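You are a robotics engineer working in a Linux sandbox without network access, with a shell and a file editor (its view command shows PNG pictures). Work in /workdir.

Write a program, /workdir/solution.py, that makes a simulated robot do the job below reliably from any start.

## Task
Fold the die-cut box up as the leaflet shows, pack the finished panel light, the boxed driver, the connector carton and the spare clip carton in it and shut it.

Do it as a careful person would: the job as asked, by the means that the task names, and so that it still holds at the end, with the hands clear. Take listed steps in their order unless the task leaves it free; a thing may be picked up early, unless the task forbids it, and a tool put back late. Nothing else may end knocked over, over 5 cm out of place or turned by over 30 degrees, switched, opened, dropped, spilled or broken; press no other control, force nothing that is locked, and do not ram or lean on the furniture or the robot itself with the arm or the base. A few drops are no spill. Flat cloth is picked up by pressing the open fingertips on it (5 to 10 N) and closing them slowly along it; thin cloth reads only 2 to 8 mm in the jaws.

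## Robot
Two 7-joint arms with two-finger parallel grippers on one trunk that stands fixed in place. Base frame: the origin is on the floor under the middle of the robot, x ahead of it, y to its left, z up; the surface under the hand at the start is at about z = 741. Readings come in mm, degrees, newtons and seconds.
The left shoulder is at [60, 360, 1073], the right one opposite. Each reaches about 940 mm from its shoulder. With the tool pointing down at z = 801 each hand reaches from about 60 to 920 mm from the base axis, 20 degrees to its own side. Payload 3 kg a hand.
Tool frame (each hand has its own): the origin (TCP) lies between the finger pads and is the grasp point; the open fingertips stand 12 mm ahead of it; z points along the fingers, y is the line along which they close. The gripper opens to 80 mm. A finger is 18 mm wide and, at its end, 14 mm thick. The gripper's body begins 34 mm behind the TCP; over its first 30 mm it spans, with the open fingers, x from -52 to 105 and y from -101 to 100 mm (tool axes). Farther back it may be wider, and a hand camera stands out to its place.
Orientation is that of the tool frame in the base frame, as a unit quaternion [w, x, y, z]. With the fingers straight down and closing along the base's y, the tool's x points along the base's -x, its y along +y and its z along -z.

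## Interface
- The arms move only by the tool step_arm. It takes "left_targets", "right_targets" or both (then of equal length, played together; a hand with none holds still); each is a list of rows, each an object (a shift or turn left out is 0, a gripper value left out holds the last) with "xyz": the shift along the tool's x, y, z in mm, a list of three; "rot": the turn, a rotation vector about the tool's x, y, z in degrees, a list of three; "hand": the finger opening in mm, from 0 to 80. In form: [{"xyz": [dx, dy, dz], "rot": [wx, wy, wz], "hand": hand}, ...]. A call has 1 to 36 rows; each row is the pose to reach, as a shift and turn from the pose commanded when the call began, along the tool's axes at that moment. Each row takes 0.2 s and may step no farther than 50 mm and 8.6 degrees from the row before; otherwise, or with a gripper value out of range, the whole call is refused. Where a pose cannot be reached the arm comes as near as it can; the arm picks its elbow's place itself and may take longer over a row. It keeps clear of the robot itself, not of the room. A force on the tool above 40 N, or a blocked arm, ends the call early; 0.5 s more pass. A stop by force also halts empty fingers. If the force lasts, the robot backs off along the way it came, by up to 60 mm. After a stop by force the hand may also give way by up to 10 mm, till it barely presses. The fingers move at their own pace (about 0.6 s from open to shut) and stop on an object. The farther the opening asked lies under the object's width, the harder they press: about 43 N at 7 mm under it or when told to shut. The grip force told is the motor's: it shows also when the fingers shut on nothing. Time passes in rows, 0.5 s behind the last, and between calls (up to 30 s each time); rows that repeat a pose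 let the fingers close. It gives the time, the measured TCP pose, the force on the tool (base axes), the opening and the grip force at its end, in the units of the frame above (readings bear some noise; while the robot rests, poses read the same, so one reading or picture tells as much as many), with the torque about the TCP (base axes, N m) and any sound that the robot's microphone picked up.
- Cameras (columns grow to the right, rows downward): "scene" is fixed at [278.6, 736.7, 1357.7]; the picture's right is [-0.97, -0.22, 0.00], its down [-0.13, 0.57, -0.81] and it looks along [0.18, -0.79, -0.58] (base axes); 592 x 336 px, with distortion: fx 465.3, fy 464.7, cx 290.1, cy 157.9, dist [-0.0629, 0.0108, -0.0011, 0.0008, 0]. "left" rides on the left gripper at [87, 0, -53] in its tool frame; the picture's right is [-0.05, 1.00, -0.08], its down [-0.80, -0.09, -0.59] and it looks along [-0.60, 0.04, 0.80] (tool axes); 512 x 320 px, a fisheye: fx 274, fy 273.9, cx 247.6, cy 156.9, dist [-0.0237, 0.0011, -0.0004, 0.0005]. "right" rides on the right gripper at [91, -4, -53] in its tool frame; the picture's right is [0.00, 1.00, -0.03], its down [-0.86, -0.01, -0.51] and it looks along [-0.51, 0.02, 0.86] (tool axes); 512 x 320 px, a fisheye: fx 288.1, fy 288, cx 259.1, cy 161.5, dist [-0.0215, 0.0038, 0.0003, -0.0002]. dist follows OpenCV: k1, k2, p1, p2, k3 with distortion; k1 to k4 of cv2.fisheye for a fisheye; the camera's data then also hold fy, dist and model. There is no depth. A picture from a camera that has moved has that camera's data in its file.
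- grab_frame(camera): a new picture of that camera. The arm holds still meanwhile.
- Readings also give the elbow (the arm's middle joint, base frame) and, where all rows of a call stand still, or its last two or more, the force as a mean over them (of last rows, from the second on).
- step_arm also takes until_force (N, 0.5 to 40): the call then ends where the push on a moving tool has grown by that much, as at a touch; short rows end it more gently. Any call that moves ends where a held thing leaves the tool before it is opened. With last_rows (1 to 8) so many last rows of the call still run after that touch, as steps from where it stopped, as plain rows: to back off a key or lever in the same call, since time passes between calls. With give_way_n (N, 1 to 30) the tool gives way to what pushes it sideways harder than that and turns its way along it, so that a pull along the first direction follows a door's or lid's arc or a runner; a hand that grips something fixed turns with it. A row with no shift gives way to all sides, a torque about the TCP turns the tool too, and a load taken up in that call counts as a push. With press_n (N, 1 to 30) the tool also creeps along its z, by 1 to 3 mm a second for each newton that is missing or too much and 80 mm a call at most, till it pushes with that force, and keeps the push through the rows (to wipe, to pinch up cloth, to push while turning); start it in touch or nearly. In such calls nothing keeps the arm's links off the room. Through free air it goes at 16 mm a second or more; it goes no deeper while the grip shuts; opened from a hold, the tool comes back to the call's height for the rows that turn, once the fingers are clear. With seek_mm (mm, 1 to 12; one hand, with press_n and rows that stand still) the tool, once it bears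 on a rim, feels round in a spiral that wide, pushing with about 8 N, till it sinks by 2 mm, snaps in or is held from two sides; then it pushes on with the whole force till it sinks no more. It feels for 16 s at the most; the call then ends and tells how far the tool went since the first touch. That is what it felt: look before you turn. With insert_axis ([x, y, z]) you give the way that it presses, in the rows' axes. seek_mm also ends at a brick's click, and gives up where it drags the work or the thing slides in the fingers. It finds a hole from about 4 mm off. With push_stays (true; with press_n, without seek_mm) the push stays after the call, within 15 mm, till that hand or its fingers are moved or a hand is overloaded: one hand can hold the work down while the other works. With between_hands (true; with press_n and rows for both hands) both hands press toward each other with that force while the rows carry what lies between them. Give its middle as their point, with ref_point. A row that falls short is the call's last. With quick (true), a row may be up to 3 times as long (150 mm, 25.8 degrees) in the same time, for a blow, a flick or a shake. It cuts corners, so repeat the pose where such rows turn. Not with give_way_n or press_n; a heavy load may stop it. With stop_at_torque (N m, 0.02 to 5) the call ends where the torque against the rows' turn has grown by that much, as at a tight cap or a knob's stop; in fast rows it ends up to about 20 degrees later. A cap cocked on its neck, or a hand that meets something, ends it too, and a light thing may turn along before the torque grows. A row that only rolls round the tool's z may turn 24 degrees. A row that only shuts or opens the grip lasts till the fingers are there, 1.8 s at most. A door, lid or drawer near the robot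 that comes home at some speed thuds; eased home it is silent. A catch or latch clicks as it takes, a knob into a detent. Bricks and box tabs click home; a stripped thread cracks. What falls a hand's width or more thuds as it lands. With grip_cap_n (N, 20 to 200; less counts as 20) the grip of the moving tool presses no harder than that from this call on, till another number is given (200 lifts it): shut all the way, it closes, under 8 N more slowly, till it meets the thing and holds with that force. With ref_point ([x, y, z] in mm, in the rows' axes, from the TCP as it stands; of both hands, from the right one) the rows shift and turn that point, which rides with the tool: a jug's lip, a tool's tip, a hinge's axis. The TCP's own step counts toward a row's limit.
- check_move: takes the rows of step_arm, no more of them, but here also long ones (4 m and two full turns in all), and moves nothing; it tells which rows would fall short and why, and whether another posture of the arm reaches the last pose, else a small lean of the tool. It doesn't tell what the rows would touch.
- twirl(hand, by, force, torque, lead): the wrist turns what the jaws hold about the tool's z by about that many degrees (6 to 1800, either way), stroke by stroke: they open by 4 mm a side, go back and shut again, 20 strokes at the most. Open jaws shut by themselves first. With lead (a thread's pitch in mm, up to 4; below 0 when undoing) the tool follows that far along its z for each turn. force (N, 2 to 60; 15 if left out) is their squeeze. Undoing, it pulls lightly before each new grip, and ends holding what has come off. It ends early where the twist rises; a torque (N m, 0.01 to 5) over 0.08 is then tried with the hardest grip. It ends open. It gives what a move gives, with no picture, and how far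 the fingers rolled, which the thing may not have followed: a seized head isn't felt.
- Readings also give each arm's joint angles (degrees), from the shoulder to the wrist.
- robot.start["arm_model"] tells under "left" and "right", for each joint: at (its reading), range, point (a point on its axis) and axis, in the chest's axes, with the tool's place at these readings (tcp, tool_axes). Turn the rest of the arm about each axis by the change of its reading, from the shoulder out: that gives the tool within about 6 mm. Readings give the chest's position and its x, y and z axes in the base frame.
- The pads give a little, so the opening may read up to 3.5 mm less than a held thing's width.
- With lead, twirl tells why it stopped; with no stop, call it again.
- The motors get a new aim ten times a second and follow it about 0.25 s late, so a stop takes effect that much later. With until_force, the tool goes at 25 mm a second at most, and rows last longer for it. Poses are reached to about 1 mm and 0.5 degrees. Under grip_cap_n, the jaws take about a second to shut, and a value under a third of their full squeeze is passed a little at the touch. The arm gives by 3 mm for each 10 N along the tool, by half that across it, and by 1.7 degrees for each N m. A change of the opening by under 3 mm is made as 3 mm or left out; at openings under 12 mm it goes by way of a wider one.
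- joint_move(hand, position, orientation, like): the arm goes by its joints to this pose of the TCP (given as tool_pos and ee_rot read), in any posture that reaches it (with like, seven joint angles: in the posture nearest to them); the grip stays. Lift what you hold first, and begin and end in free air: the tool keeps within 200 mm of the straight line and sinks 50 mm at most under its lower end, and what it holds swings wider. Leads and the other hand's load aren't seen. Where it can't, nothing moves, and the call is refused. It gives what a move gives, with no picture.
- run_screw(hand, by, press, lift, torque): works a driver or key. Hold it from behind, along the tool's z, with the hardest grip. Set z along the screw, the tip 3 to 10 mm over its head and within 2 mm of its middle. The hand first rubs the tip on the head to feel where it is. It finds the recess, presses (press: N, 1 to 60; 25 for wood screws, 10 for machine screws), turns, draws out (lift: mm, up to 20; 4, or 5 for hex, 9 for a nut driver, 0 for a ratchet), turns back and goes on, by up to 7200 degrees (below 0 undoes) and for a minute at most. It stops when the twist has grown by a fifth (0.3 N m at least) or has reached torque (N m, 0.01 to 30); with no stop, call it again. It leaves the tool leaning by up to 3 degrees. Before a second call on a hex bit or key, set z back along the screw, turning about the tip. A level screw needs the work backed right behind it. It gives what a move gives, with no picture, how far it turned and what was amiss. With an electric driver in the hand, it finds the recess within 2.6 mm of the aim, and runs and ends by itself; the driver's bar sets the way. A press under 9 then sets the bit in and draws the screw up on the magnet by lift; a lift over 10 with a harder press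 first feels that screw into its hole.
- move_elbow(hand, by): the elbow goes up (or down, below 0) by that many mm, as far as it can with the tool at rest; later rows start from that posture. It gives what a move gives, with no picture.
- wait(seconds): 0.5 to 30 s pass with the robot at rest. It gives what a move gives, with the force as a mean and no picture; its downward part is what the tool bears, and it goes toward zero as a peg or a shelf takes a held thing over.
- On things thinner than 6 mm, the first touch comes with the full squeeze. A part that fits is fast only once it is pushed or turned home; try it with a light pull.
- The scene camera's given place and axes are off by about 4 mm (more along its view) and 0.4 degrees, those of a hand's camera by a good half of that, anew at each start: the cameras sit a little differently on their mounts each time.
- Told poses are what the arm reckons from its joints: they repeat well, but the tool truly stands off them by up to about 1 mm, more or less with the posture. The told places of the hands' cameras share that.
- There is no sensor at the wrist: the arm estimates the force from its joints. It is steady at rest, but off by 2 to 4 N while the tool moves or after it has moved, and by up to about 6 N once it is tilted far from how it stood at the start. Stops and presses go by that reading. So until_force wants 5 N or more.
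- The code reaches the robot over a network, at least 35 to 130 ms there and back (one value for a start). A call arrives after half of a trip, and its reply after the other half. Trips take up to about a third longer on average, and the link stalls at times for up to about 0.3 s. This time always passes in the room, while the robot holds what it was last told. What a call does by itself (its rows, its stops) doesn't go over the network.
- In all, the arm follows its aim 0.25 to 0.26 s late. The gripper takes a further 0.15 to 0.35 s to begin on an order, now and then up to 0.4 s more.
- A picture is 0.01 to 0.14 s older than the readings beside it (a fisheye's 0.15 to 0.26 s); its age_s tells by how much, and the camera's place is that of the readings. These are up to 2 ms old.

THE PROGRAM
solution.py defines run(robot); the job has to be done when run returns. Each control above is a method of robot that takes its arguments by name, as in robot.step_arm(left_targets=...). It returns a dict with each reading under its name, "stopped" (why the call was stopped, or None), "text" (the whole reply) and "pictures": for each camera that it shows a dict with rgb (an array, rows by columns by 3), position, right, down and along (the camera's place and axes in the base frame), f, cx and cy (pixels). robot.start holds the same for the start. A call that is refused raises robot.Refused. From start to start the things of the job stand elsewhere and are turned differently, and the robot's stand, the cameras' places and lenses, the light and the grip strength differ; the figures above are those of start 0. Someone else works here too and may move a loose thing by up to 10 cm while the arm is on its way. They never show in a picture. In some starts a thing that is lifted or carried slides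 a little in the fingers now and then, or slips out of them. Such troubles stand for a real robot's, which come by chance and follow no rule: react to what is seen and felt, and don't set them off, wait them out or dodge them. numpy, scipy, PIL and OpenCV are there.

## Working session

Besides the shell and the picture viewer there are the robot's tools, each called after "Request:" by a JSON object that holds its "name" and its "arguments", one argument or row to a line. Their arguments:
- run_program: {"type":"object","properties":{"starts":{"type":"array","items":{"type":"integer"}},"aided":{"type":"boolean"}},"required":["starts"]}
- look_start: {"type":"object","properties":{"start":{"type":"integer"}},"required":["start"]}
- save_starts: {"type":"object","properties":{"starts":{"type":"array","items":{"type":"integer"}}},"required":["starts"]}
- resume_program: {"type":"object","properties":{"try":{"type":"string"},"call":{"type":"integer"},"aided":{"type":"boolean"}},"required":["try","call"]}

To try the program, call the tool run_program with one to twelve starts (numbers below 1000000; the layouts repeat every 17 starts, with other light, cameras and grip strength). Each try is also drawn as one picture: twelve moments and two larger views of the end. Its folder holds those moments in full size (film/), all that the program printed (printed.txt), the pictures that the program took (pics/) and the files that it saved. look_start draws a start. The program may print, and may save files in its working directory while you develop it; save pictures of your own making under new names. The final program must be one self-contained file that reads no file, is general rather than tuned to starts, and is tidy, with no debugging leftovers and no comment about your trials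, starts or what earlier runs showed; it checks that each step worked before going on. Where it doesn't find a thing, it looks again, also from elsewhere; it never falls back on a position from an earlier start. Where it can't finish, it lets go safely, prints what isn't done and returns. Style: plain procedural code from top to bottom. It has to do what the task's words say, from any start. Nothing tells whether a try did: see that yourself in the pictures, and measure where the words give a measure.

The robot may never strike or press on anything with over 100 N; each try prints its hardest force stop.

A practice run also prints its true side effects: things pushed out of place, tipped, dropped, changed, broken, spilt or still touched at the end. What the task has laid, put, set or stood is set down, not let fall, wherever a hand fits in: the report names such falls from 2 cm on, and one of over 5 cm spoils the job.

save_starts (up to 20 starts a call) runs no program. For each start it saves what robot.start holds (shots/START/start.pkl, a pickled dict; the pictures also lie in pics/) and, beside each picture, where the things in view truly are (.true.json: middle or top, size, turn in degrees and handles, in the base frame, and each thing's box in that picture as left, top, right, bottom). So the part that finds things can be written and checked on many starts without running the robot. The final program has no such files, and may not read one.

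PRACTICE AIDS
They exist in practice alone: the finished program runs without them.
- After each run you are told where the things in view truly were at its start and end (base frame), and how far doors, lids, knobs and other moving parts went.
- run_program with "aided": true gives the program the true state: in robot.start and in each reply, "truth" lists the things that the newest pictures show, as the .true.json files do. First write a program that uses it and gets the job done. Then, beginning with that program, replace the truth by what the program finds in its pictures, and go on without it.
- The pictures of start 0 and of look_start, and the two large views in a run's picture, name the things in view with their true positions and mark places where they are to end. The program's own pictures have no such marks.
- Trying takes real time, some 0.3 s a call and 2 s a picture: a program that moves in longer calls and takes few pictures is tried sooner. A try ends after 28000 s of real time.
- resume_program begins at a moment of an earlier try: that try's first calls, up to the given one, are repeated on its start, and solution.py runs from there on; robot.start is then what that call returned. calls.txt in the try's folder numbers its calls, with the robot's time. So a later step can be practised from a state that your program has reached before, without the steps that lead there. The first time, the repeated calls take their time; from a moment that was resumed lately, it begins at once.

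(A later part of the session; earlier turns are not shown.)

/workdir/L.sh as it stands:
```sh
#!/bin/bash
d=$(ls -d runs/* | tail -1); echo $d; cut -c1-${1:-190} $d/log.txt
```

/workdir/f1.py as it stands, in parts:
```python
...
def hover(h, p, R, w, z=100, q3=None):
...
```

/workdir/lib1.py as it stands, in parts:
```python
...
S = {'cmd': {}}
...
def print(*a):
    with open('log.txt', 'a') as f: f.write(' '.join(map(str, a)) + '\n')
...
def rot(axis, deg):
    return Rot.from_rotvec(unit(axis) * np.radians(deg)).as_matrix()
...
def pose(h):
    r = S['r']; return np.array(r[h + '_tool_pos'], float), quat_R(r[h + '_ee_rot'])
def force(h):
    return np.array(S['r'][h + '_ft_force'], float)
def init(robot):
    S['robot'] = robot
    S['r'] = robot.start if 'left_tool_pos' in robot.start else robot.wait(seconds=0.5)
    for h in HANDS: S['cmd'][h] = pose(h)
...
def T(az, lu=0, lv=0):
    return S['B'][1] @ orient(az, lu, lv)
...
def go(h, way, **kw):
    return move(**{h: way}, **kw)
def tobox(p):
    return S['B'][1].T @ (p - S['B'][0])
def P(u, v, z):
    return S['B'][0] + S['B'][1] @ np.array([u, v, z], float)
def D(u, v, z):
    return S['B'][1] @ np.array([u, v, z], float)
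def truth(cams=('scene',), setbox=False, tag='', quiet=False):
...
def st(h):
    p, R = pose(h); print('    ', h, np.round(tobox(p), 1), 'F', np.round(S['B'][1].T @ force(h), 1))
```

```bash
cd /workdir; ./L.sh 140 | tr -d ',' | sed -e 's/\.0 / /g'
```

```text
runs/041_start12
#7 20s l [-24.7 66.8 15.3] e [2.3 0.1 3.8] 0.4 F [3 2 6] w 0 21 o [2 -3 10] 
#7 20s r [-0.6 -193.3 15.8] e [1.6 0.4 3.9] 0.5 F [2 -3 10] w 0 21 o [3 2 6] 
#10 TRUTH   [([488 20 733.0] 170 0)]
#16 34s r [45.2 -29.9 17.5] e [-0.1 0.1 -1.1] 0.4 F [-2 -6 16] w 0 22 o [0 -1 0] 
#20 44s l [-141.2 25.4 14.0] e [-1.9 0.6 0.1] 0.3 F [-6 0 2] w 60.7 3 o [0 -5 15] 
#21 45s l [-139.8 25.6 13.8] e [-3.4 0.8 -0.1] 0.5 F [-10 2 4] w 61.4 4 o [1 -4 15] 
#22 46s l [-139 25.9 13.9] e [-3.6 1.1 0.0] 0.5 F [-11 1 3] w 61.4 4 o [2 -4 15] 
#23 49s l [-139.6 23.9 27.6] e [-0 -0.9 -0.3] 0.2 F [0 0 0] w 60.1 0 o [3 -3 15] 
#24 52s l [-138.9 23.9 14.2] e [-2.4 -0.9 -0.2] 0.3 F [-5 -1 1] w 60.4 2 o [3 -3 15] 
#25 55s l [-102.4 23.6 56.0] e [-0 -1.2 0.1] 0.4 F [0 -1 0] w 23.8 0 o [3 -4 16] 
#27 TRUTH free rSi=5 [([492 21 733.0] 169 0)]
#29 65s l [-96.2 24.5 37.9] e [0.1 -0.5 -0.3] 0.6 F [0 -1 0] w 0 21 o [2 -4 16] 
#30 68s l [-95.2 24.7 36.3] e [0.6 -0.3 -1.2] 0.7 F [-1 -1 0] w 0 21 o [3 -4 15] 
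#31 71s l [-94 24.6 36.2] e [1.2 -0.4 -0.4] 0.7 F [0 0 -1] w 0 22 o [2 -4 16] 
#32 74s l [-94 24.2 35.9] e [0.6 -0.8 0.1] 0.7 F [1 -1 1] w 0 21 o [2 -4 16] 
#33 76s l [-93.4 24.8 34.7] e [0.8 -0.2 -0.3] 0.7 F [1 -1 1] w 0 21 o [2 -4 15] 
#34 80s l [-93.3 24.9 33.3] e [0.4 -0.1 -0.8] 0.7 F [1 -2 1] w 0 22 o [2 -4 15] 
#35 TRUTH held rSi=4 [([492 22 733.0] 169 0)]
#37 TRUTH free rSi=4 [([492 22 733.0] 169 0)]
elbow left 32.8 -14.1
elbow right 46.1 15.1
#47 100s l [-39.6 25.8 16.9] e [-0.3 0.1 -2.2] 0.4 F [-3 2 17] w 0 21 o [0 -2 0] 
elbow right 4.9 27.2
#52 110s r [140.8 -25.2 15.4] e [2.2 -0.6 0.4] 0.1 F [3 -2 0] w 60.1 1 o [-3 2 18] 
#53 111s r [139.3 -25.8 15.7] e [3.7 -1.2 0.7] 0.3 F [8 -3 0] w 61.1 3 o [-4 1 18] 
#54 112s r [139.2 -25.8 15.8] e [4.7 -1.2 0.8] 0.3 F [9 -3 0] w 61.4 5 o [-4 1 18] 
#55 115s r [138.5 -25 29.2] e [-0.1 -0.4 0.2] 0.3 F [-2 -2 2] w 59.7 0 o [-4 0 18] 
#56 118s r [138.4 -24.5 15.9] e [3 0.1 0.4] 0.1 F [6 -2 -1] w 60.7 3 o [-4 0 17] 
#57 121s r [102 -25 56.9] e [0.6 -0.3 -0.1] 0.4 F [-1 -2 1] w 23.8 0 o [-5 0 17] 
#59 TRUTH free rSi=4 [([487 21 733.0] 168 0)]
#61 130s r [94.1 -25.2 35.0] e [-0.6 -0.2 -0.9] 0.2 F [0 -2 1] w 0 21 o [-5 0 18] 
#62 133s r [93.7 -24.6 34.5] e [-0.5 0.4 -0.6] 0.2 F [0 -2 1] w 0 21 o [-4 0 17] 
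#63 136s r [92.6 -24.8 33.4] e [-1.1 0.2 -0.9] 0.2 F [1 -1 1] w 0 21 o [-4 0 17] 
#64 139s r [92.5 -24.7 32.8] e [-0.7 0.3 -0.6] 0.1 F [0 -2 1] w 0 21 o [-4 0 17] 
#65 142s r [92.2 -25 32.0] e [-0.5 0 -0.5] 0.2 F [0 -2 1] w 0 21 o [-4 0 17] 
#66 145s r [91.9 -24.9 30.9] e [-0.4 0.1 -0.8] 0.2 F [-1 -2 0] w 0 21 o [-4 0 17] 
#67 TRUTH held rSi=4 [([487 21 733.0] 168 0)]
#69 TRUTH free rSi=4 [([488 21 733.0] 168 0)]
elbow right 62.3 17.4
elbow right 24 9.4
#79 167s r [-0.4 -169.9 15.5] e [-0 0.1 -0.2] 0.2 F [-4 -4 15] w 0 21 o [1 1 0] 
#81 174s l [121.6 131.5 40.8] e [0 -0.8 -0.6] 0.2 F [0 0 -1] w 4.6 0 o [-4 -4 15] 
#82 178s l [88.8 75.3 43.0] e [0.1 0 -0.2] 0.3 F [-1 1 0] w 4.6 0 o [-4 -3 15] 
#84 TRUTH free  [([488 21 733.0] 168 0)]
#86 185s l [-122.1 132.1 40.6] e [-0.5 -0.2 -0.8] 0.3 F [0 0 1] w 5.3 0 o [-4 -4 15] 
#87 189s l [-89 74.8 43.0] e [-0.3 -0.5 -0.2] 0.4 F [-1 1 0] w 5.3 0 o [-4 -4 15] 
#89 TRUTH free rSi=4 [([488 21 733.0] 168 0)]
#93 200s l [0.5 139.9 15.3] e [0.1 0 -0.3] 0.1 F [-4 1 15] w 0 20 o [-3 -4 15] 
#97 206s r [121.4 -132.7 41.6] e [-0.2 -0.4 0.2] 0.2 F [0 -2 0] w 5.6 0 o [-5 1 15] 
#98 210s r [88.6 -75.7 42.9] e [-0.1 -0.4 -0.3] 0.2 F [-1 -2 1] w 5.6 0 o [-4 1 15] 
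#102 220s r [122.5 -67.9 35.8] e [0.5 0.1 -0.2] 0.1 F [-2 -1 1] w 8.2 0 o [-5 1 15] 
#104 TRUTH free  [([488 21 733.0] 168 0)]
#106 226s r [-121.3 -132.6 42.0] e [0.3 -0.3 0.6] 0.2 F [-1 -1 1] w 4.3 0 o [-5 1 15] 
#107 230s r [-88.2 -75.1 44.2] e [0.5 0.2 1.0] 0.3 F [-1 -3 0] w 4.3 0 o [-5 1 15] 
#111 239s r [-122 -68.9 36.2] e [-0 -0.9 0.2] 0.5 F [2 -3 0] w 8.6 0 o [-5 2 15] 
#113 TRUTH free rSi=4 [([488 21 733.0] 168 0)]
elbow right 20.4 20.4
elbow right 10.2 33.4
#123 259s r [0.1 -36.7 17.4] e [0.7 0.8 -0.2] 0.1 F [-4 -8 17] w 0 19 o [0 0 -1] 
elbow left -5.3 19.3
#128 269s l [0.4 179 14.8] e [0.3 3.5 -0.5] 0.4 F [0 8 0] w 61.4 4 o [-3 -7 18] 
#129 270s l [0.4 178.7 14.8] e [0.2 4.5 -0.5] 0.5 F [1 11 0] w 62 5 o [-3 -7 18] 
#130 273s l [0.7 168.6 50.3] e [0.5 44.4 -18.0] 0.7 F [-1 -1 -1] w 60.1 0 o [-1 -2 1] STOP in row 10 (right hand): the force on the 
#132 TRUTH free rSi=4 [([489 20 733.0] 168 0)]
#133 280s l [-0.4 152.3 45.1] e [-0.4 -0.2 0.1] 0.3 F [0 -1 0] w 0 21 o [-1 -1 1] 
#134 TRUTH  rSi=4 [([489 20 733.0] 168 0)]
#135 283s l [-0.4 96.1 91.6] e [-0.4 -0.4 -0.4] 0.5 F [0 0 0] w 0 21 o [-1 -2 1] 
#136 TRUTH  rSi=4 [([489 20 733.0] 168 0)]
#137 287s l [-1.1 132.6 125.7] e [-1.1 -0.3 -0.3] 0.5 F [1 0 0] w 39.9 0 o [-1 -2 0] 
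#138 TRUTH  rSi=4 [([489 20 733.0] 168 0)]
#140 292s l [0.1 105.9 76.9] e [0.1 -1 -0.5] 0.4 F [0 -1 0] w 56.1 0 o [0 -3 0] 
#141 TRUTH  rSi=4 [([489 20 733.0] 168 0)]
#142 294s l [0.3 90.5 65.9] e [0.3 -0.9 -0.9] 0.3 F [0 -1 -1] w 38.9 0 o [0 -3 0] 
#143 TRUTH  rSi=4 [([489 20 733.0] 168 0)]
#144 295s l [0.6 90.1 60.9] e [0.6 -0.6 -0.9] 0.3 F [0 -1 -2] w 38.9 0 o [0 -2 0] 
#145 TRUTH  rSi=4 [([489 20 733.0] 168 0)]
#146 296s l [0.3 84.9 59.5] e [0.3 -0.3 -0.7] 0.3 F [0 0 -2] w 41.9 0 o [0 -2 0] 
#147 TRUTH  rSi=4 [([489 20 733.0] 168 0)]
elbow right 53.6 28.9
#151 302s l [0.4 83.2 51.9] e [0.4 -0.6 -0.9] 0.2 F [0 -1 -1] w 38.9 0 o [0 -2 1] 
#152 TRUTH  rSi=4 [([489 20 733.0] 168 0)]
#153 304s l [0.9 83.8 45.0] e [0.9 -0.8 -1.1] 0.3 F [0 0 0] w 33 0 o [0 -2 1] 
#154 TRUTH  rSi=4 [([489 20 733.0] 168 0)]
#155 306s l [0 87.8 38.4] e [0 -0.4 -1.2] 0.4 F [0 -1 0] w 22.1 0 o [0 -2 0] 
#156 TRUTH  rSi=4 [([489 20 733.0] 168 0)]
#157 308s l [0.8 91.7 36.2] e [0.8 -0.3 -0.5] 0.3 F [0 -1 0] w 15.8 0 o [0 -2 1] 
#158 TRUTH  rSi=4 [([489 20 733.0] 168 0)]
#159 310s l [0.3 93.4 32.5] e [0.3 -0.6 -0.5] 0.3 F [0 -1 0] w 5.9 0 o [0 -2 1] 
#160 TRUTH  rSi=4 [([489 20 733.0] 168 0)]
#161 312s l [-0.1 93.7 102.4] e [-0.1 -0.3 -0.6] 0.3 F [0 -1 -1] w 39.9 0 o [-1 -2 1] 
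#162 TRUTH  rSi=4 [([489 20 733.0] 168 0)]
```

```bash
cd /workdir
cat > m.py <<'E'

def run(robot):
    init(robot)
    S['B'] = (np.array([492, 22, 731.0]), rot(Z, -11))
    S['n'] = 0
    h, w = 'right', 60
    out = D(1, 0, 0)
    R = rot(np.cross(out, Z), -3) @ T(270)
    c = P(172.8, -25, 0) + out * 5 - R @ [0, w / 2 * np.sign(R[:, 1] @ out), 12.4]
    hover(h, c + Z * 7, R, w, 90, 30)
    st(h)
    go(h, [(c - Z * 5, R, w)], until_force=5, step=1.5)
    p0 = S['cmd'][h][0]
    def ang():
        TT = truth((h,), quiet=True); a = TT['die-cut box left side']['now']; print('   side', a, 'edge z', round(53.3 * np.sin(np.radians(a)), 1), 'tip z', round(pose(h)[0][2] - p0[2], 1))
    go(h, [(p0 - out * 9, R, w)], step=1.2)
    go(h, [(p0 - out * 9 - Z * 8, R, w)], step=1)
    go(h, [(p0 - out * 13 - Z * 8, R, w)], step=1)
    go(h, [(p0 - out * 13, R, w)], step=2)
    ang()
    for z in (4, 8, 13, 19, 25):
        go(h, [(p0 - out * (13 + 53.3 - np.sqrt(53.3 ** 2 - z ** 2)) + Z * z, R, w)], step=3)
        ang()
E
cat lib1.py f1.py f2.py m.py > solution.py; sed -n 44,50p runs/041_start12/calls.txt | cut -c1-100
```

```text
44 94.1 s step_arm
45 95.0 s step_arm
46 97.1 s step_arm
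47 99.7 s step_arm
48 103.6 s step_arm
49 105.0 s joint_move
50 105.9 s step_arm
```

Request:
{"name": "resume_program", "arguments": {
  "try": "runs/041_start12",
  "call": 47,
  "aided": true
}}

```text
start 12: the program ran to its end; ended at 122 s after 19 calls; force stops 0; side effects: pz box is still touched; picture: runs/042_start12/film.png
truly, at the start (base frame, mm): die-cut box middle [546.0, 13.0, 733.0], turned 170.0 degrees; finished panel light middle [522.0, 382.0, 820.0], turned 4.0 degrees; die-cut box inside top [545.0, 11.0, 734.0], turned 170.0 degrees; boxed driver middle [453.0, -428.0, 742.0], turned -17.0 degrees; connector carton middle [631.0, -510.0, 741.0], turned -179.0 degrees; spare clip carton middle [709.0, -329.0, 741.0], turned -95.0 degrees; die-cut box right side middle [402.0, 37.0, 733.0], turned to 0.0 degrees (shut 90.0, open 0.0); die-cut box right front ear middle [423.0, 159.0, 733.0], turned to 0.0 degrees (shut 90.0, open 0.0); die-cut box front wall middle [567.0, 135.0, 733.0], turned to -0.0 degrees (shut 90.0, open 0.0); die-cut box wall top middle [572.0, 165.0, 733.0], turned to -0.0 degrees (shut 90.0, open 0.0); die-cut box inner wall middle [577.0, 194.0, 733.0], turned to -0.0 degrees (shut 90.0, open 0.0); die-cut box right back ear middle [381.0, -85.0, 733.0], turned to 0.0 degrees (shut 90.0, open 0.0); die-cut box back wall middle [525.0, -110.0, 733.0], turned to -0.0 degrees (shut 90.0, open 0.0); die-cut box lid middle [505.0, -227.0, 733.0], turned to 0.0 degrees (shut 90.0, open 0.0); die-cut box lid flap middle [486.0, -340.0, 733.0], turned to 0.0 degrees (shut 90.0, open 0.0); spring clip middle [450.0, 371.0, 819.0], turned to -0.0 degrees (shut 0.0, open 140.0)
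truly, at the end (base frame, mm): die-cut box middle [488.0, 21.0, 733.0], turned 168.0 degrees; finished panel light middle [522.0, 382.0, 820.0], turned 4.0 degrees; die-cut box inside top [488.0, 19.0, 734.0], turned 168.0 degrees; boxed driver middle [453.0, -428.0, 742.0], turned -17.0 degrees; connector carton middle [631.0, -510.0, 741.0], turned -179.0 degrees; spare clip carton middle [709.0, -329.0, 741.0], turned -95.0 degrees; die-cut box left side middle [631.0, -9.0, 733.0], turned to -0.0 degrees (shut 90.0, open 0.0); die-cut box front wall middle [513.0, 143.0, 733.0], turned to 0.0 degrees (shut 90.0, open 0.0); die-cut box left back ear middle [606.0, -130.0, 733.0], turned to 0.0 degrees (shut 90.0, open 0.0); die-cut box right side middle [345.0, 51.0, 735.0], turned to 4.4 degrees (shut 90.0, open 0.0); die-cut box wall top middle [519.0, 172.0, 733.0], turned to -0.0 degrees (shut 90.0, open 0.0); die-cut box right front ear middle [370.0, 171.0, 735.0], turned to 0.1 degrees (shut 90.0, open 0.0); die-cut box left front ear middle [656.0, 112.0, 733.0], turned to 0.0 degrees (shut 90.0, open 0.0); die-cut box back wall middle [463.0, -101.0, 733.0], turned to 0.0 degrees (shut 90.0, open 0.0); die-cut box inner wall middle [525.0, 201.0, 733.0], turned to -0.0 degrees (shut 90.0, open 0.0); die-cut box right back ear middle [320.0, -70.0, 735.0], turned to 0.0 degrees (shut 90.0, open 0.0)
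truly, parts that move: die-cut box right side turns from 90 (shut) to 0 (open) degrees: 0 at the start, 0 to 5 on the way, 4.4 at the end; die-cut box right front ear turns from 90 (shut) to 0 (open) degrees: 0 at the start, 0 to 0.1 on the way, 0.1 at the end; die-cut box front wall turns from 90 (shut) to 0 (open) degrees: -0 at the start, -0 to -0 on the way, 0 at the end; die-cut box wall top turns from 90 (shut) to 0 (open) degrees: -0 at the start, -0 to -0 on the way, -0 at the end; die-cut box inner wall turns from 90 (shut) to 0 (open) degrees: -0 at the start, -0 to -0 on the way, -0 at the end; die-cut box right back ear turns from 90 (shut) to 0 (open) degrees: 0 at the start, 0 to 0 on the way, 0 at the end; die-cut box back wall turns from 90 (shut) to 0 (open) degrees: -0 at the start, -0 to -0 on the way, 0 at the end; die-cut box lid turns from 90 (shut) to 0 (open) degrees: 0 at the start, 0 to 0 on the way, -0 at the end
```

```bash
cd /workdir; ./L.sh 140 | tr -d ',' | sed -e 's/\.0 / /g'
```

```text
runs/042_start12
elbow right 4.9 27.1
     right [148.5 -24.9  21.4] F [ 0.4 -2.5 -1.3]
#4 109s r [148.1 -24.8 14.8] e [-0.4 0.2 5.8] 0.3 F [1 -2 0] w 59.7 0 o [-3 2 17] touch
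#5 111s r [140.6 -25.3 15.3] e [1.6 -0.5 0.5] 0.3 F [2 -2 -1] w 60.1 0 o [-3 2 17] 
#6 113s r [141 -25 14.4] e [1.9 -0.2 7.6] 0.9 F [-2 -6 15] w 59.4 0 o [-2 2 17] 
#7 115s r [140.6 -25 14.4] e [5.5 -0.2 7.6] 1 F [7 -2 12] w 60.1 2 o [-3 2 17] 
#8 116s r [139.3 -25.7 15.7] e [4.2 -0.9 0.9] 0.5 F [9 -2 -1] w 61.4 4 o [-4 2 17] 
   side 1.3 edge z 1.2 tip z 0.9
#10 117s r [138.9 -25.9 19.1] e [4 -1.1 0.3] 0.5 F [9 -2 -1] w 61.4 4 o [-4 2 17] 
   side 4.7 edge z 4.4 tip z 4.3
#12 118s r [138.3 -26.3 22.8] e [3.8 -1.5 0.0] 0.5 F [9 -2 -3] w 61.4 4 o [-5 2 18] 
   side 8.8 edge z 8.2 tip z 8.0
#14 119s r [137.4 -26.9 27.3] e [3.9 -2.1 -0.5] 0.6 F [8 -1 -4] w 61.1 4 o [-5 0 18] 
   side 13.2 edge z 12.2 tip z 12.5
#16 120s r [131.4 -24.8 34.9] e [-0.1 0 1.1] 0.4 F [-1 -1 -2] w 59.7 0 o [-4 0 17] 
   side -0 edge z -0 tip z 20.1
#18 122s r [128.9 -25.1 40.2] e [0 -0.3 0.4] 0.4 F [0 -2 0] w 59.7 0 o [-4 0 17] 
   side -0 edge z -0 tip z 25.4
```

```bash
cd /workdir && cat > m.py <<'E'

def run(robot):
    init(robot)
    S['B'] = (np.array([492, 22, 731.0]), rot(Z, -11))
    S['n'] = 0
    h, w = 'right', 60
    out = D(1, 0, 0)
    Rt = lambda t: rot(np.cross(out, Z), -t) @ T(270)
    corner = np.array([0, w / 2 * np.sign(Rt(0)[:, 1] @ out), 12.4])
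    e = P(172.8, -25, 0)
    at = lambda x, z, t: (e - out * x + Z * z - Rt(t) @ corner, Rt(t), w)
    hover(h, *at(-5, 7, 3), 90, 30)
    st(h)
    go(h, [at(-5, -5, 3)], until_force=5, step=1.5)
    e[2] = (pose(h)[0] + pose(h)[1] @ corner)[2]
    def ang():
        TT = truth((h,), quiet=True); a = TT['die-cut box left side']['now']; print('   side', a, 'edge z', round(53.3 * np.sin(np.radians(a)), 1), 'tip z', round((pose(h)[0] + pose(h)[1] @ corner)[2] - e[2], 1))
    go(h, [at(9, 0, 3)], step=1.2)
    go(h, [at(9, 3, 3), at(9, 4, 12)], step=1, turn=3)
    ang()
    go(h, [at(9, 4, 12)] * 15)
    ang()
    for z in (8, 13, 19, 25):
        go(h, [at(9 + 53.3 - np.sqrt(53.3 ** 2 - z ** 2), z, 12)], step=3)
        ang()
E
cat lib1.py f1.py f2.py m.py > solution.py
```

```text
(no output)
```

Request:
{"name": "resume_program", "arguments": {
  "try": "runs/041_start12",
  "call": 47,
  "aided": true
}}

```text
start 12: the program ran to its end; ended at 123 s after 17 calls; force stops 0; side effects: pz box is still touched; picture: runs/043_start12/film.png
truly, at the start (base frame, mm): die-cut box middle [546.0, 13.0, 733.0], turned 170.0 degrees; finished panel light middle [522.0, 382.0, 820.0], turned 4.0 degrees; die-cut box inside top [545.0, 11.0, 734.0], turned 170.0 degrees; boxed driver middle [453.0, -428.0, 742.0], turned -17.0 degrees; connector carton middle [631.0, -510.0, 741.0], turned -179.0 degrees; spare clip carton middle [709.0, -329.0, 741.0], turned -95.0 degrees; die-cut box right side middle [402.0, 37.0, 733.0], turned to 0.0 degrees (shut 90.0, open 0.0); die-cut box right front ear middle [423.0, 159.0, 733.0], turned to 0.0 degrees (shut 90.0, open 0.0); die-cut box front wall middle [567.0, 135.0, 733.0], turned to -0.0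 degrees (shut 90.0, open 0.0); die-cut box wall top middle [572.0, 165.0, 733.0], turned to -0.0 degrees (shut 90.0, open 0.0); die-cut box inner wall middle [577.0, 194.0, 733.0], turned to -0.0 degrees (shut 90.0, open 0.0); die-cut box right back ear middle [381.0, -85.0, 733.0], turned to 0.0 degrees (shut 90.0, open 0.0); die-cut box back wall middle [525.0, -110.0, 733.0], turned to -0.0 degrees (shut 90.0, open 0.0); die-cut box lid middle [505.0, -227.0, 733.0], turned to 0.0 degrees (shut 90.0, open 0.0); die-cut box lid flap middle [486.0, -340.0, 733.0], turned to 0.0 degrees (shut 90.0, open 0.0); spring clip middle [450.0, 371.0, 819.0], turned to -0.0 degrees (shut 0.0, open 140.0)
truly, at the end (base frame, mm): die-cut box middle [488.0, 21.0, 733.0], turned 168.0 degrees; finished panel light middle [522.0, 382.0, 820.0], turned 4.0 degrees; die-cut box inside top [488.0, 19.0, 734.0], turned 168.0 degrees; boxed driver middle [453.0, -428.0, 742.0], turned -17.0 degrees; connector carton middle [631.0, -510.0, 741.0], turned -179.0 degrees; spare clip carton middle [709.0, -329.0, 741.0], turned -95.0 degrees; die-cut box left side middle [631.0, -9.0, 733.0], turned to 0.2 degrees (shut 90.0, open 0.0); die-cut box front wall middle [513.0, 143.0, 733.0], turned to 0.0 degrees (shut 90.0, open 0.0); die-cut box left back ear middle [606.0, -130.0, 733.0], turned to 0.0 degrees (shut 90.0, open 0.0); die-cut box right side middle [345.0, 50.0, 735.0], turned to 4.4 degrees (shut 90.0, open 0.0); die-cut box wall top middle [519.0, 172.0, 733.0], turned to -0.0 degrees (shut 90.0, open 0.0); die-cut box right front ear middle [370.0, 171.0, 735.0], turned to 0.1 degrees (shut 90.0, open 0.0); die-cut box left front ear middle [656.0, 112.0, 733.0],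 turned to 0.0 degrees (shut 90.0, open 0.0); die-cut box back wall middle [463.0, -101.0, 733.0], turned to 0.0 degrees (shut 90.0, open 0.0); die-cut box inner wall middle [525.0, 201.0, 733.0], turned to -0.0 degrees (shut 90.0, open 0.0); die-cut box right back ear middle [320.0, -71.0, 735.0], turned to 0.0 degrees (shut 90.0, open 0.0)
truly, parts that move: die-cut box right side turns from 90 (shut) to 0 (open) degrees: 0 at the start, 0 to 4.4 on the way, 4.4 at the end; die-cut box right front ear turns from 90 (shut) to 0 (open) degrees: 0 at the start, 0 to 0.1 on the way, 0.1 at the end; die-cut box front wall turns from 90 (shut) to 0 (open) degrees: -0 at the start, -0 to -0 on the way, 0 at the end; die-cut box wall top turns from 90 (shut) to 0 (open) degrees: -0 at the start, -0 to -0 on the way, -0 at the end; die-cut box inner wall turns from 90 (shut) to 0 (open) degrees: -0 at the start, -0 to -0 on the way, -0 at the end; die-cut box right back ear turns from 90 (shut) to 0 (open) degrees: 0 at the start, 0 to 0 on the way, 0 at the end; die-cut box back wall turns from 90 (shut) to 0 (open) degrees: -0 at the start, -0 to -0 on the way, 0 at the end; die-cut box lid turns from 90 (shut) to 0 (open) degrees: 0 at the start, 0 to 0 on the way, 0 at the end
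```

```bash
cd /workdir; ./L.sh 140 | tr -d ',' | sed -e 's/\.0 / /g'
```

```text
runs/043_start12
elbow right 4.9 27.1
     right [148.5 -24.9  21.4] F [ 0.4 -2.5 -1.3]
#4 109s r [147.9 -24.6 14.8] e [-0.6 0.4 5.8] 0.3 F [-1 -1 -1] w 59.7 0 o [-3 2 17] touch
#5 112s r [139.3 -25.9 15.8] e [4.8 -0.9 0.9] 0.7 F [8 -2 -1] w 61.1 3 o [-4 2 18] 
#6 114s r [141.1 -26.5 24.1] e [4.1 -1.5 0.8] 0.6 F [7 -3 0] w 61.1 4 o [-4 1 18] 
   side 4.4 edge z 4.1 tip z 4.8
#8 118s r [141.1 -26.5 23.8] e [4.1 -1.5 0.5] 0.5 F [7 -3 0] w 61.1 4 o [-4 1 18] 
   side 4.3 edge z 4 tip z 4.5
#10 119s r [137.2 -24.8 27.6] e [0.8 0.2 0.3] 0.5 F [0 -2 1] w 59.7 0 o [-4 0 17] 
   side 0.2 edge z 0.2 tip z 8.1
#12 120s r [136.4 -24.8 32.6] e [1 0.2 0.3] 0.5 F [0 -1 -1] w 59.7 0 o [-4 0 18] 
   side 0.2 edge z 0.2 tip z 13.1
#14 121s r [133.8 -25 37.9] e [0.3 -0 -0.4] 0.4 F [1 -2 -1] w 59.7 0 o [-4 0 17] 
   side 0.2 edge z 0.2 tip z 18.4
#16 123s r [131.3 -24.8 44.6] e [0.5 0.2 0.3] 0.4 F [-1 -1 -1] w 59.7 0 o [-4 0 17] 
   side 0.2 edge z 0.2 tip z 25.1
```

```bash
cd /workdir
cat > m.py <<'E'

def run(robot):
    init(robot)
    S['B'] = (np.array([492, 22, 731.0]), rot(Z, -11))
    S['n'] = 0
    h, w = 'right', 60
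    out = D(1, 0, 0)
    Rt = lambda t: rot(np.cross(out, Z), -t) @ T(270)
    corner = np.array([0, w / 2 * np.sign(Rt(0)[:, 1] @ out), 12.4])
    e = P(172.8, -25, 0)
    at = lambda x, z, t=3: (e - out * x + Z * z - Rt(t) @ corner, Rt(t), w)
    hover(h, *at(-5, 7, 3), 90, 30)
    go(h, [at(-5, -5, 3)], until_force=5, step=1.5)
    e[2] = (pose(h)[0] + pose(h)[1] @ corner)[2]
    d = 6
    for i in range(6):
        r = go(h, [at(d, -1)], step=1.2)
        print(r[h + '_grasp_force'], tobox(pose('left')[0]))
        if r[h + '_grasp_force'] > 6.7: break
        d += min(4, (7.2 - r[h + '_grasp_force']) * 1.8)
    for zs in ((0, 1, 2.5, 4, 6, 8), (10, 12, 14, 16), (18, 20, 22, 24), (26, 28, 30, 32)):
        go(h, [at(d + 53.3 - np.sqrt(53.3 ** 2 - z ** 2), z) for z in zs])
    truth((h,))
E
cat lib1.py f1.py f2.py m.py > solution.py
```

```text
(no output)
```

Request:
{"name": "resume_program", "arguments": {
  "try": "runs/041_start12",
  "call": 47,
  "aided": true
}}

```text
start 12: the program ran to its end; ended at 121 s after 14 calls; force stops 0; side effects: pz box is still touched; picture: runs/044_start12/film.png
truly, at the start (base frame, mm): die-cut box middle [546.0, 13.0, 733.0], turned 170.0 degrees; finished panel light middle [522.0, 382.0, 820.0], turned 4.0 degrees; die-cut box inside top [545.0, 11.0, 734.0], turned 170.0 degrees; boxed driver middle [453.0, -428.0, 742.0], turned -17.0 degrees; connector carton middle [631.0, -510.0, 741.0], turned -179.0 degrees; spare clip carton middle [709.0, -329.0, 741.0], turned -95.0 degrees; die-cut box right side middle [402.0, 37.0, 733.0], turned to 0.0 degrees (shut 90.0, open 0.0); die-cut box right front ear middle [423.0, 159.0, 733.0], turned to 0.0 degrees (shut 90.0, open 0.0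); die-cut box front wall middle [567.0, 135.0, 733.0], turned to -0.0 degrees (shut 90.0, open 0.0); die-cut box wall top middle [572.0, 165.0, 733.0], turned to -0.0 degrees (shut 90.0, open 0.0); die-cut box inner wall middle [577.0, 194.0, 733.0], turned to -0.0 degrees (shut 90.0, open 0.0); die-cut box right back ear middle [381.0, -85.0, 733.0], turned to 0.0 degrees (shut 90.0, open 0.0); die-cut box back wall middle [525.0, -110.0, 733.0], turned to -0.0 degrees (shut 90.0, open 0.0); die-cut box lid middle [505.0, -227.0, 733.0], turned to 0.0 degrees (shut 90.0, open 0.0); die-cut box lid flap middle [486.0, -340.0, 733.0], turned to 0.0 degrees (shut 90.0, open 0.0); spring clip middle [450.0, 371.0, 819.0], turned to -0.0 degrees (shut 0.0, open 140.0)
truly, at the end (base frame, mm): die-cut box middle [484.0, 21.0, 733.0], turned 167.0 degrees; finished panel light middle [522.0, 382.0, 820.0], turned 4.0 degrees; die-cut box inside top [483.0, 20.0, 734.0], turned 167.0 degrees; boxed driver middle [453.0, -428.0, 742.0], turned -17.0 degrees; connector carton middle [631.0, -510.0, 741.0], turned -179.0 degrees; spare clip carton middle [709.0, -329.0, 741.0], turned -95.0 degrees; die-cut box left side middle [626.0, -10.0, 733.0], turned to 0.0 degrees (shut 90.0, open 0.0); die-cut box front wall middle [511.0, 143.0, 733.0], turned to 0.0 degrees (shut 90.0, open 0.0); die-cut box left back ear middle [599.0, -131.0, 733.0], turned to 0.0 degrees (shut 90.0, open 0.0); die-cut box right side middle [341.0, 53.0, 735.0], turned to 4.4 degrees (shut 90.0, open 0.0); die-cut box wall top middle [517.0, 172.0, 733.0], turned to -0.0 degrees (shut 90.0, open 0.0); die-cut box right front ear middle [368.0, 174.0, 735.0], turned to 0.1 degrees (shut 90.0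, open 0.0); die-cut box left front ear middle [653.0, 110.0, 733.0], turned to 0.0 degrees (shut 90.0, open 0.0); die-cut box back wall middle [457.0, -100.0, 733.0], turned to 0.0 degrees (shut 90.0, open 0.0); die-cut box inner wall middle [523.0, 200.0, 733.0], turned to -0.0 degrees (shut 90.0, open 0.0); die-cut box right back ear middle [314.0, -68.0, 735.0], turned to 0.0 degrees (shut 90.0, open 0.0)
truly, parts that move: die-cut box right side turns from 90 (shut) to 0 (open) degrees: 0 at the start, 0 to 4.4 on the way, 4.4 at the end; die-cut box right front ear turns from 90 (shut) to 0 (open) degrees: 0 at the start, 0 to 0.1 on the way, 0.1 at the end; die-cut box front wall turns from 90 (shut) to 0 (open) degrees: -0 at the start, -0 to -0 on the way, 0 at the end; die-cut box wall top turns from 90 (shut) to 0 (open) degrees: -0 at the start, -0 to -0 on the way, -0 at the end; die-cut box inner wall turns from 90 (shut) to 0 (open) degrees: -0 at the start, -0 to -0 on the way, -0 at the end; die-cut box right back ear turns from 90 (shut) to 0 (open) degrees: 0 at the start, 0 to 0 on the way, 0 at the end; die-cut box back wall turns from 90 (shut) to 0 (open) degrees: -0 at the start, -0 to -0 on the way, 0 at the end; die-cut box lid turns from 90 (shut) to 0 (open) degrees: 0 at the start, 0 to 0 on the way, 0 at the end
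```

```bash
cd /workdir; ./L.sh 140 | tr -d ',' | sed -e 's/\.0 / /g'
```

```text
runs/044_start12
elbow right 4.9 27.2
#4 108s r [148.2 -24.8 14.9] e [-0.3 0.2 5.9] 0.3 F [-1 -1 1] w 59.7 0 o [-3 2 17] touch
#5 110s r [139.9 -25.8 15.0] e [2.4 -0.8 1.0] 0.4 F [7 0 0] w 61.1 4 o [-3 2 18] 
3.5 [-39.4  25.5  17. ]
#6 112s r [137.8 -26.7 14.8] e [4.3 -1.7 0.8] 0.4 F [10 -2 0] w 61.7 5 o [-5 1 17] 
5.3 [-40.2  25.6  16.9]
#7 113s r [134.8 -28.1 15.0] e [4.8 -3.1 1.0] 0.4 F [11 -3 2] w 61.7 6 o [-7 3 15] 
5.7 [-41.6  25.8  17. ]
#8 114s r [133.4 -28 15.1] e [6 -3 1.1] 0.4 F [14 -3 1] w 62 6 o [-7 2 15] 
6.5 [-41.9  25.9  17. ]
#9 115s r [132.3 -28.1 14.8] e [6.2 -3.1 0.8] 0.5 F [13 -6 3] w 62 7 o [-9 2 15] 
6.9 [-42.2  25.6  17. ]
#10 117s r [131.5 -28.2 22.8] e [6 -3.2 -0.2] 0.5 F [13 -6 -4] w 62 7 o [-8 2 15] 
#11 118s r [123.8 -25 31.2] e [0.1 -0 0.2] 0.3 F [-1 -2 -1] w 59.7 0 o [-4 0 17] 
#12 120s r [120.1 -24.6 39.0] e [-0.3 0.4 0.0] 0.3 F [1 -3 0] w 59.7 0 o [-3 0 16] 
#13 121s r [115.5 -25.7 47.1] e [0.1 -0.7 0.1] 0.3 F [-1 -1 1] w 59.7 0 o [-6 2 17] 
#14 TRUTH  rSi=4 [([484 21 733.0] 167 0)]
```

```bash
cd /workdir && cat > m.py <<'E'

def run(robot):
    init(robot)
    S['B'] = (np.array([492, 22, 731.0]), rot(Z, -12))
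    S['n'] = 0
    h, w = 'right', 60
    out = D(1, 0, 0)
    Rt = lambda t: rot(np.cross(out, Z), -t) @ T(270)
    corner = np.array([0, w / 2 * np.sign(Rt(0)[:, 1] @ out), 12.4])
    e = P(172.8, -5, 0)
    at = lambda x, z, t=3: (e - out * x + Z * z - Rt(t) @ corner + D(0, 0.18 * np.clip(x, 0, 14), 0), Rt(t), w)
    hover(h, *at(-5, 7, 3), 90, 30)
    go(h, [at(-5, 7, 3)] * 3)
    f0 = force(h)
    go(h, [at(-5, -5, 3)], until_force=5, step=1.5)
    e[2] = (pose(h)[0] + pose(h)[1] @ corner)[2]
    d = 6
    for i in range(6):
        r = go(h, [at(d, -1)], step=1.2)
        if r[h + '_grasp_force'] > 6.7: break
        d += min(4, (7.2 - r[h + '_grasp_force']) * 1.8)
    for z in (0, 2, 4, 6, 8, 9, 10, 11, 12, 13, 14, 15, 16, 17, 18, 20, 22, 24, 26, 28):
        r = go(h, [at(d + 53.3 - np.sqrt(53.3 ** 2 - z ** 2), z)] * 3, step=0.7, quiet=2)
        print(z, np.round(S['B'][1].T @ (force(h) - f0), 1), r[h + '_grasp_force'], r[h + '_grip_width'], np.round(S['B'][1].T @ (pose(h)[0] + pose(h)[1] @ corner - e), 1))
        if r[h + '_grasp_force'] < 1: break
E
cat lib1.py f1.py f2.py m.py > solution.py
```

```text
(no output)
```

Request:
{"name": "resume_program", "arguments": {
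  "try": "runs/041_start12",
  "call": 47,
  "aided": true
}}

```text
start 12: the program ran to its end; ended at 135 s after 23 calls; force stops 0; side effects: pz box is still touched; picture: runs/045_start12/film.png
truly, at the start (base frame, mm): die-cut box middle [546.0, 13.0, 733.0], turned 170.0 degrees; finished panel light middle [522.0, 382.0, 820.0], turned 4.0 degrees; die-cut box inside top [545.0, 11.0, 734.0], turned 170.0 degrees; boxed driver middle [453.0, -428.0, 742.0], turned -17.0 degrees; connector carton middle [631.0, -510.0, 741.0], turned -179.0 degrees; spare clip carton middle [709.0, -329.0, 741.0], turned -95.0 degrees; die-cut box right side middle [402.0, 37.0, 733.0], turned to 0.0 degrees (shut 90.0, open 0.0); die-cut box right front ear middle [423.0, 159.0, 733.0], turned to 0.0 degrees (shut 90.0, open 0.0); die-cut box front wall middle [567.0, 135.0, 733.0], turned to -0.0 degrees (shut 90.0, open 0.0); die-cut box wall top middle [572.0, 165.0, 733.0], turned to -0.0 degrees (shut 90.0, open 0.0); die-cut box inner wall middle [577.0, 194.0, 733.0], turned to -0.0 degrees (shut 90.0, open 0.0); die-cut box right back ear middle [381.0, -85.0, 733.0], turned to 0.0 degrees (shut 90.0, open 0.0); die-cut box back wall middle [525.0, -110.0, 733.0], turned to -0.0 degrees (shut 90.0, open 0.0); die-cut box lid middle [505.0, -227.0, 733.0], turned to 0.0 degrees (shut 90.0, open 0.0); die-cut box lid flap middle [486.0, -340.0, 733.0], turned to 0.0 degrees (shut 90.0, open 0.0); spring clip middle [450.0, 371.0, 819.0], turned to -0.0 degrees (shut 0.0, open 140.0)
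truly, at the end (base frame, mm): die-cut box middle [485.0, 22.0, 733.0], turned 169.0 degrees; finished panel light middle [522.0, 382.0, 820.0], turned 4.0 degrees; die-cut box inside top [484.0, 20.0, 734.0], turned 169.0 degrees; boxed driver middle [453.0, -428.0, 742.0], turned -17.0 degrees; connector carton middle [631.0, -510.0, 741.0], turned -179.0 degrees; spare clip carton middle [709.0, -329.0, 741.0], turned -95.0 degrees; die-cut box left side middle [628.0, -7.0, 734.0], turned to 2.9 degrees (shut 90.0, open 0.0); die-cut box front wall middle [509.0, 144.0, 733.0], turned to 0.0 degrees (shut 90.0, open 0.0); die-cut box right side middle [342.0, 51.0, 735.0], turned to 4.4 degrees (shut 90.0, open 0.0); die-cut box left back ear middle [603.0, -128.0, 734.0], turned to 0.0 degrees (shut 90.0, open 0.0); die-cut box left front ear middle [652.0, 114.0, 734.0], turned to 0.0 degrees (shut 90.0, open 0.0); die-cut box wall top middle [515.0, 173.0, 733.0], turned to -0.0 degrees (shut 90.0, open 0.0); die-cut box right front ear middle [366.0, 172.0, 735.0], turned to 0.1 degrees (shut 90.0, open 0.0); die-cut box back wall middle [460.0, -100.0, 733.0], turned to 0.0 degrees (shut 90.0, open 0.0); die-cut box inner wall middle [521.0, 202.0, 733.0], turned to -0.0 degrees (shut 90.0, open 0.0); die-cut box right back ear middle [317.0, -70.0, 735.0], turned to 0.0 degrees (shut 90.0, open 0.0)
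truly, parts that move: die-cut box right side turns from 90 (shut) to 0 (open) degrees: 0 at the start, 0 to 4.4 on the way, 4.4 at the end; die-cut box right front ear turns from 90 (shut) to 0 (open) degrees: 0 at the start, 0 to 0.1 on the way, 0.1 at the end; die-cut box front wall turns from 90 (shut) to 0 (open) degrees: -0 at the start, -0 to -0 on the way, 0 at the end; die-cut box wall top turns from 90 (shut) to 0 (open) degrees: -0 at the start, -0 to -0 on the way, -0 at the end; die-cut box inner wall turns from 90 (shut) to 0 (open) degrees: -0 at the start, -0 to -0 on the way, -0 at the end; die-cut box right back ear turns from 90 (shut) to 0 (open) degrees: 0 at the start, 0 to 0 on the way, 0 at the end; die-cut box back wall turns from 90 (shut) to 0 (open) degrees: -0 at the start, -0 to -0 on the way, 0 at the end; die-cut box lid turns from 90 (shut) to 0 (open) degrees: 0 at the start, 0 to 0 on the way, 0 at the end
```

```bash
cd /workdir; ./L.sh 140 | tr -d ',' | sed -e 's/\.0 / /g'
```

```text
runs/045_start12
elbow right 5.1 27.4
#4 107s r [148.3 -5.1 20.8] e [-0.2 -0.1 -0.2] 0.2 F [0 -1 0] w 59.7 0 o [-3 2 17] 
#5 109s r [148.1 -5.6 15.0] e [-0.4 -0.6 6.0] 0.2 F [1 -1 0] w 59.7 0 o [-3 2 17] touch
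#6 112s r [140.6 -4.2 14.8] e [3.1 -0.2 0.8] 0.4 F [8 -1 0] w 61.1 4 o [-3 2 17] 
#7 113s r [138.8 -4.4 14.8] e [5.3 -1.2 0.8] 0.4 F [11 -2 0] w 61.4 5 o [-3 0 15] 
#8 114s r [136 -4.3 15.2] e [6.1 -1.8 1.2] 0.7 F [14 -3 1] w 62 6 o [-7 2 16] 
#9 115s r [134.4 -4.2 15.0] e [6.5 -1.8 1.0] 0.7 F [15 -3 0] w 62 7 o [-8 3 16] 
0 [14.9 -0.6 -1.6] 6.8 62 [-9.   0.6  1.3]
2 [14.9 -1.4 -2.7] 7.1 62.4 [-9.2  0.4  3. ]
4 [14.1 -1.1 -2.4] 7 62.4 [-9.2  0.4  4.3]
6 [13. -1. -2.] 6.5 62 [-9.5  0.1  6.5]
8 [12.5 -2.8 -2.8] 6.1 62 [-9.7  0.2  8.1]
9 [13.  -2.5 -2.6] 6.5 62 [-9.7  0.1  9.1]
10 [13.  -3.2 -3.9] 5.9 62 [-10.    0.1  10.5]
11 [13.2 -3.4 -2.3] 6 62 [-10.4   0.3  11.7]
12 [14.2 -2.7 -2.6] 6.8 62 [-10.3   0.1  12.3]
13 [14.5 -2.8 -2.9] 7 62 [-10.6   0.1  13.6]
14 [13.9 -2.3 -3.3] 6.9 62 [-10.6   0.2  13.7]
15 [14.  -2.2 -1.9] 6.4 62 [-11.2   0.2  15.5]
16 [13.6 -2.2 -2.6] 6 62 [-11.5   0.1  16. ]
17 [ 0.1 -0.5 -0.2] 0.1 59.7 [-18.3   2.9  16.9]
```

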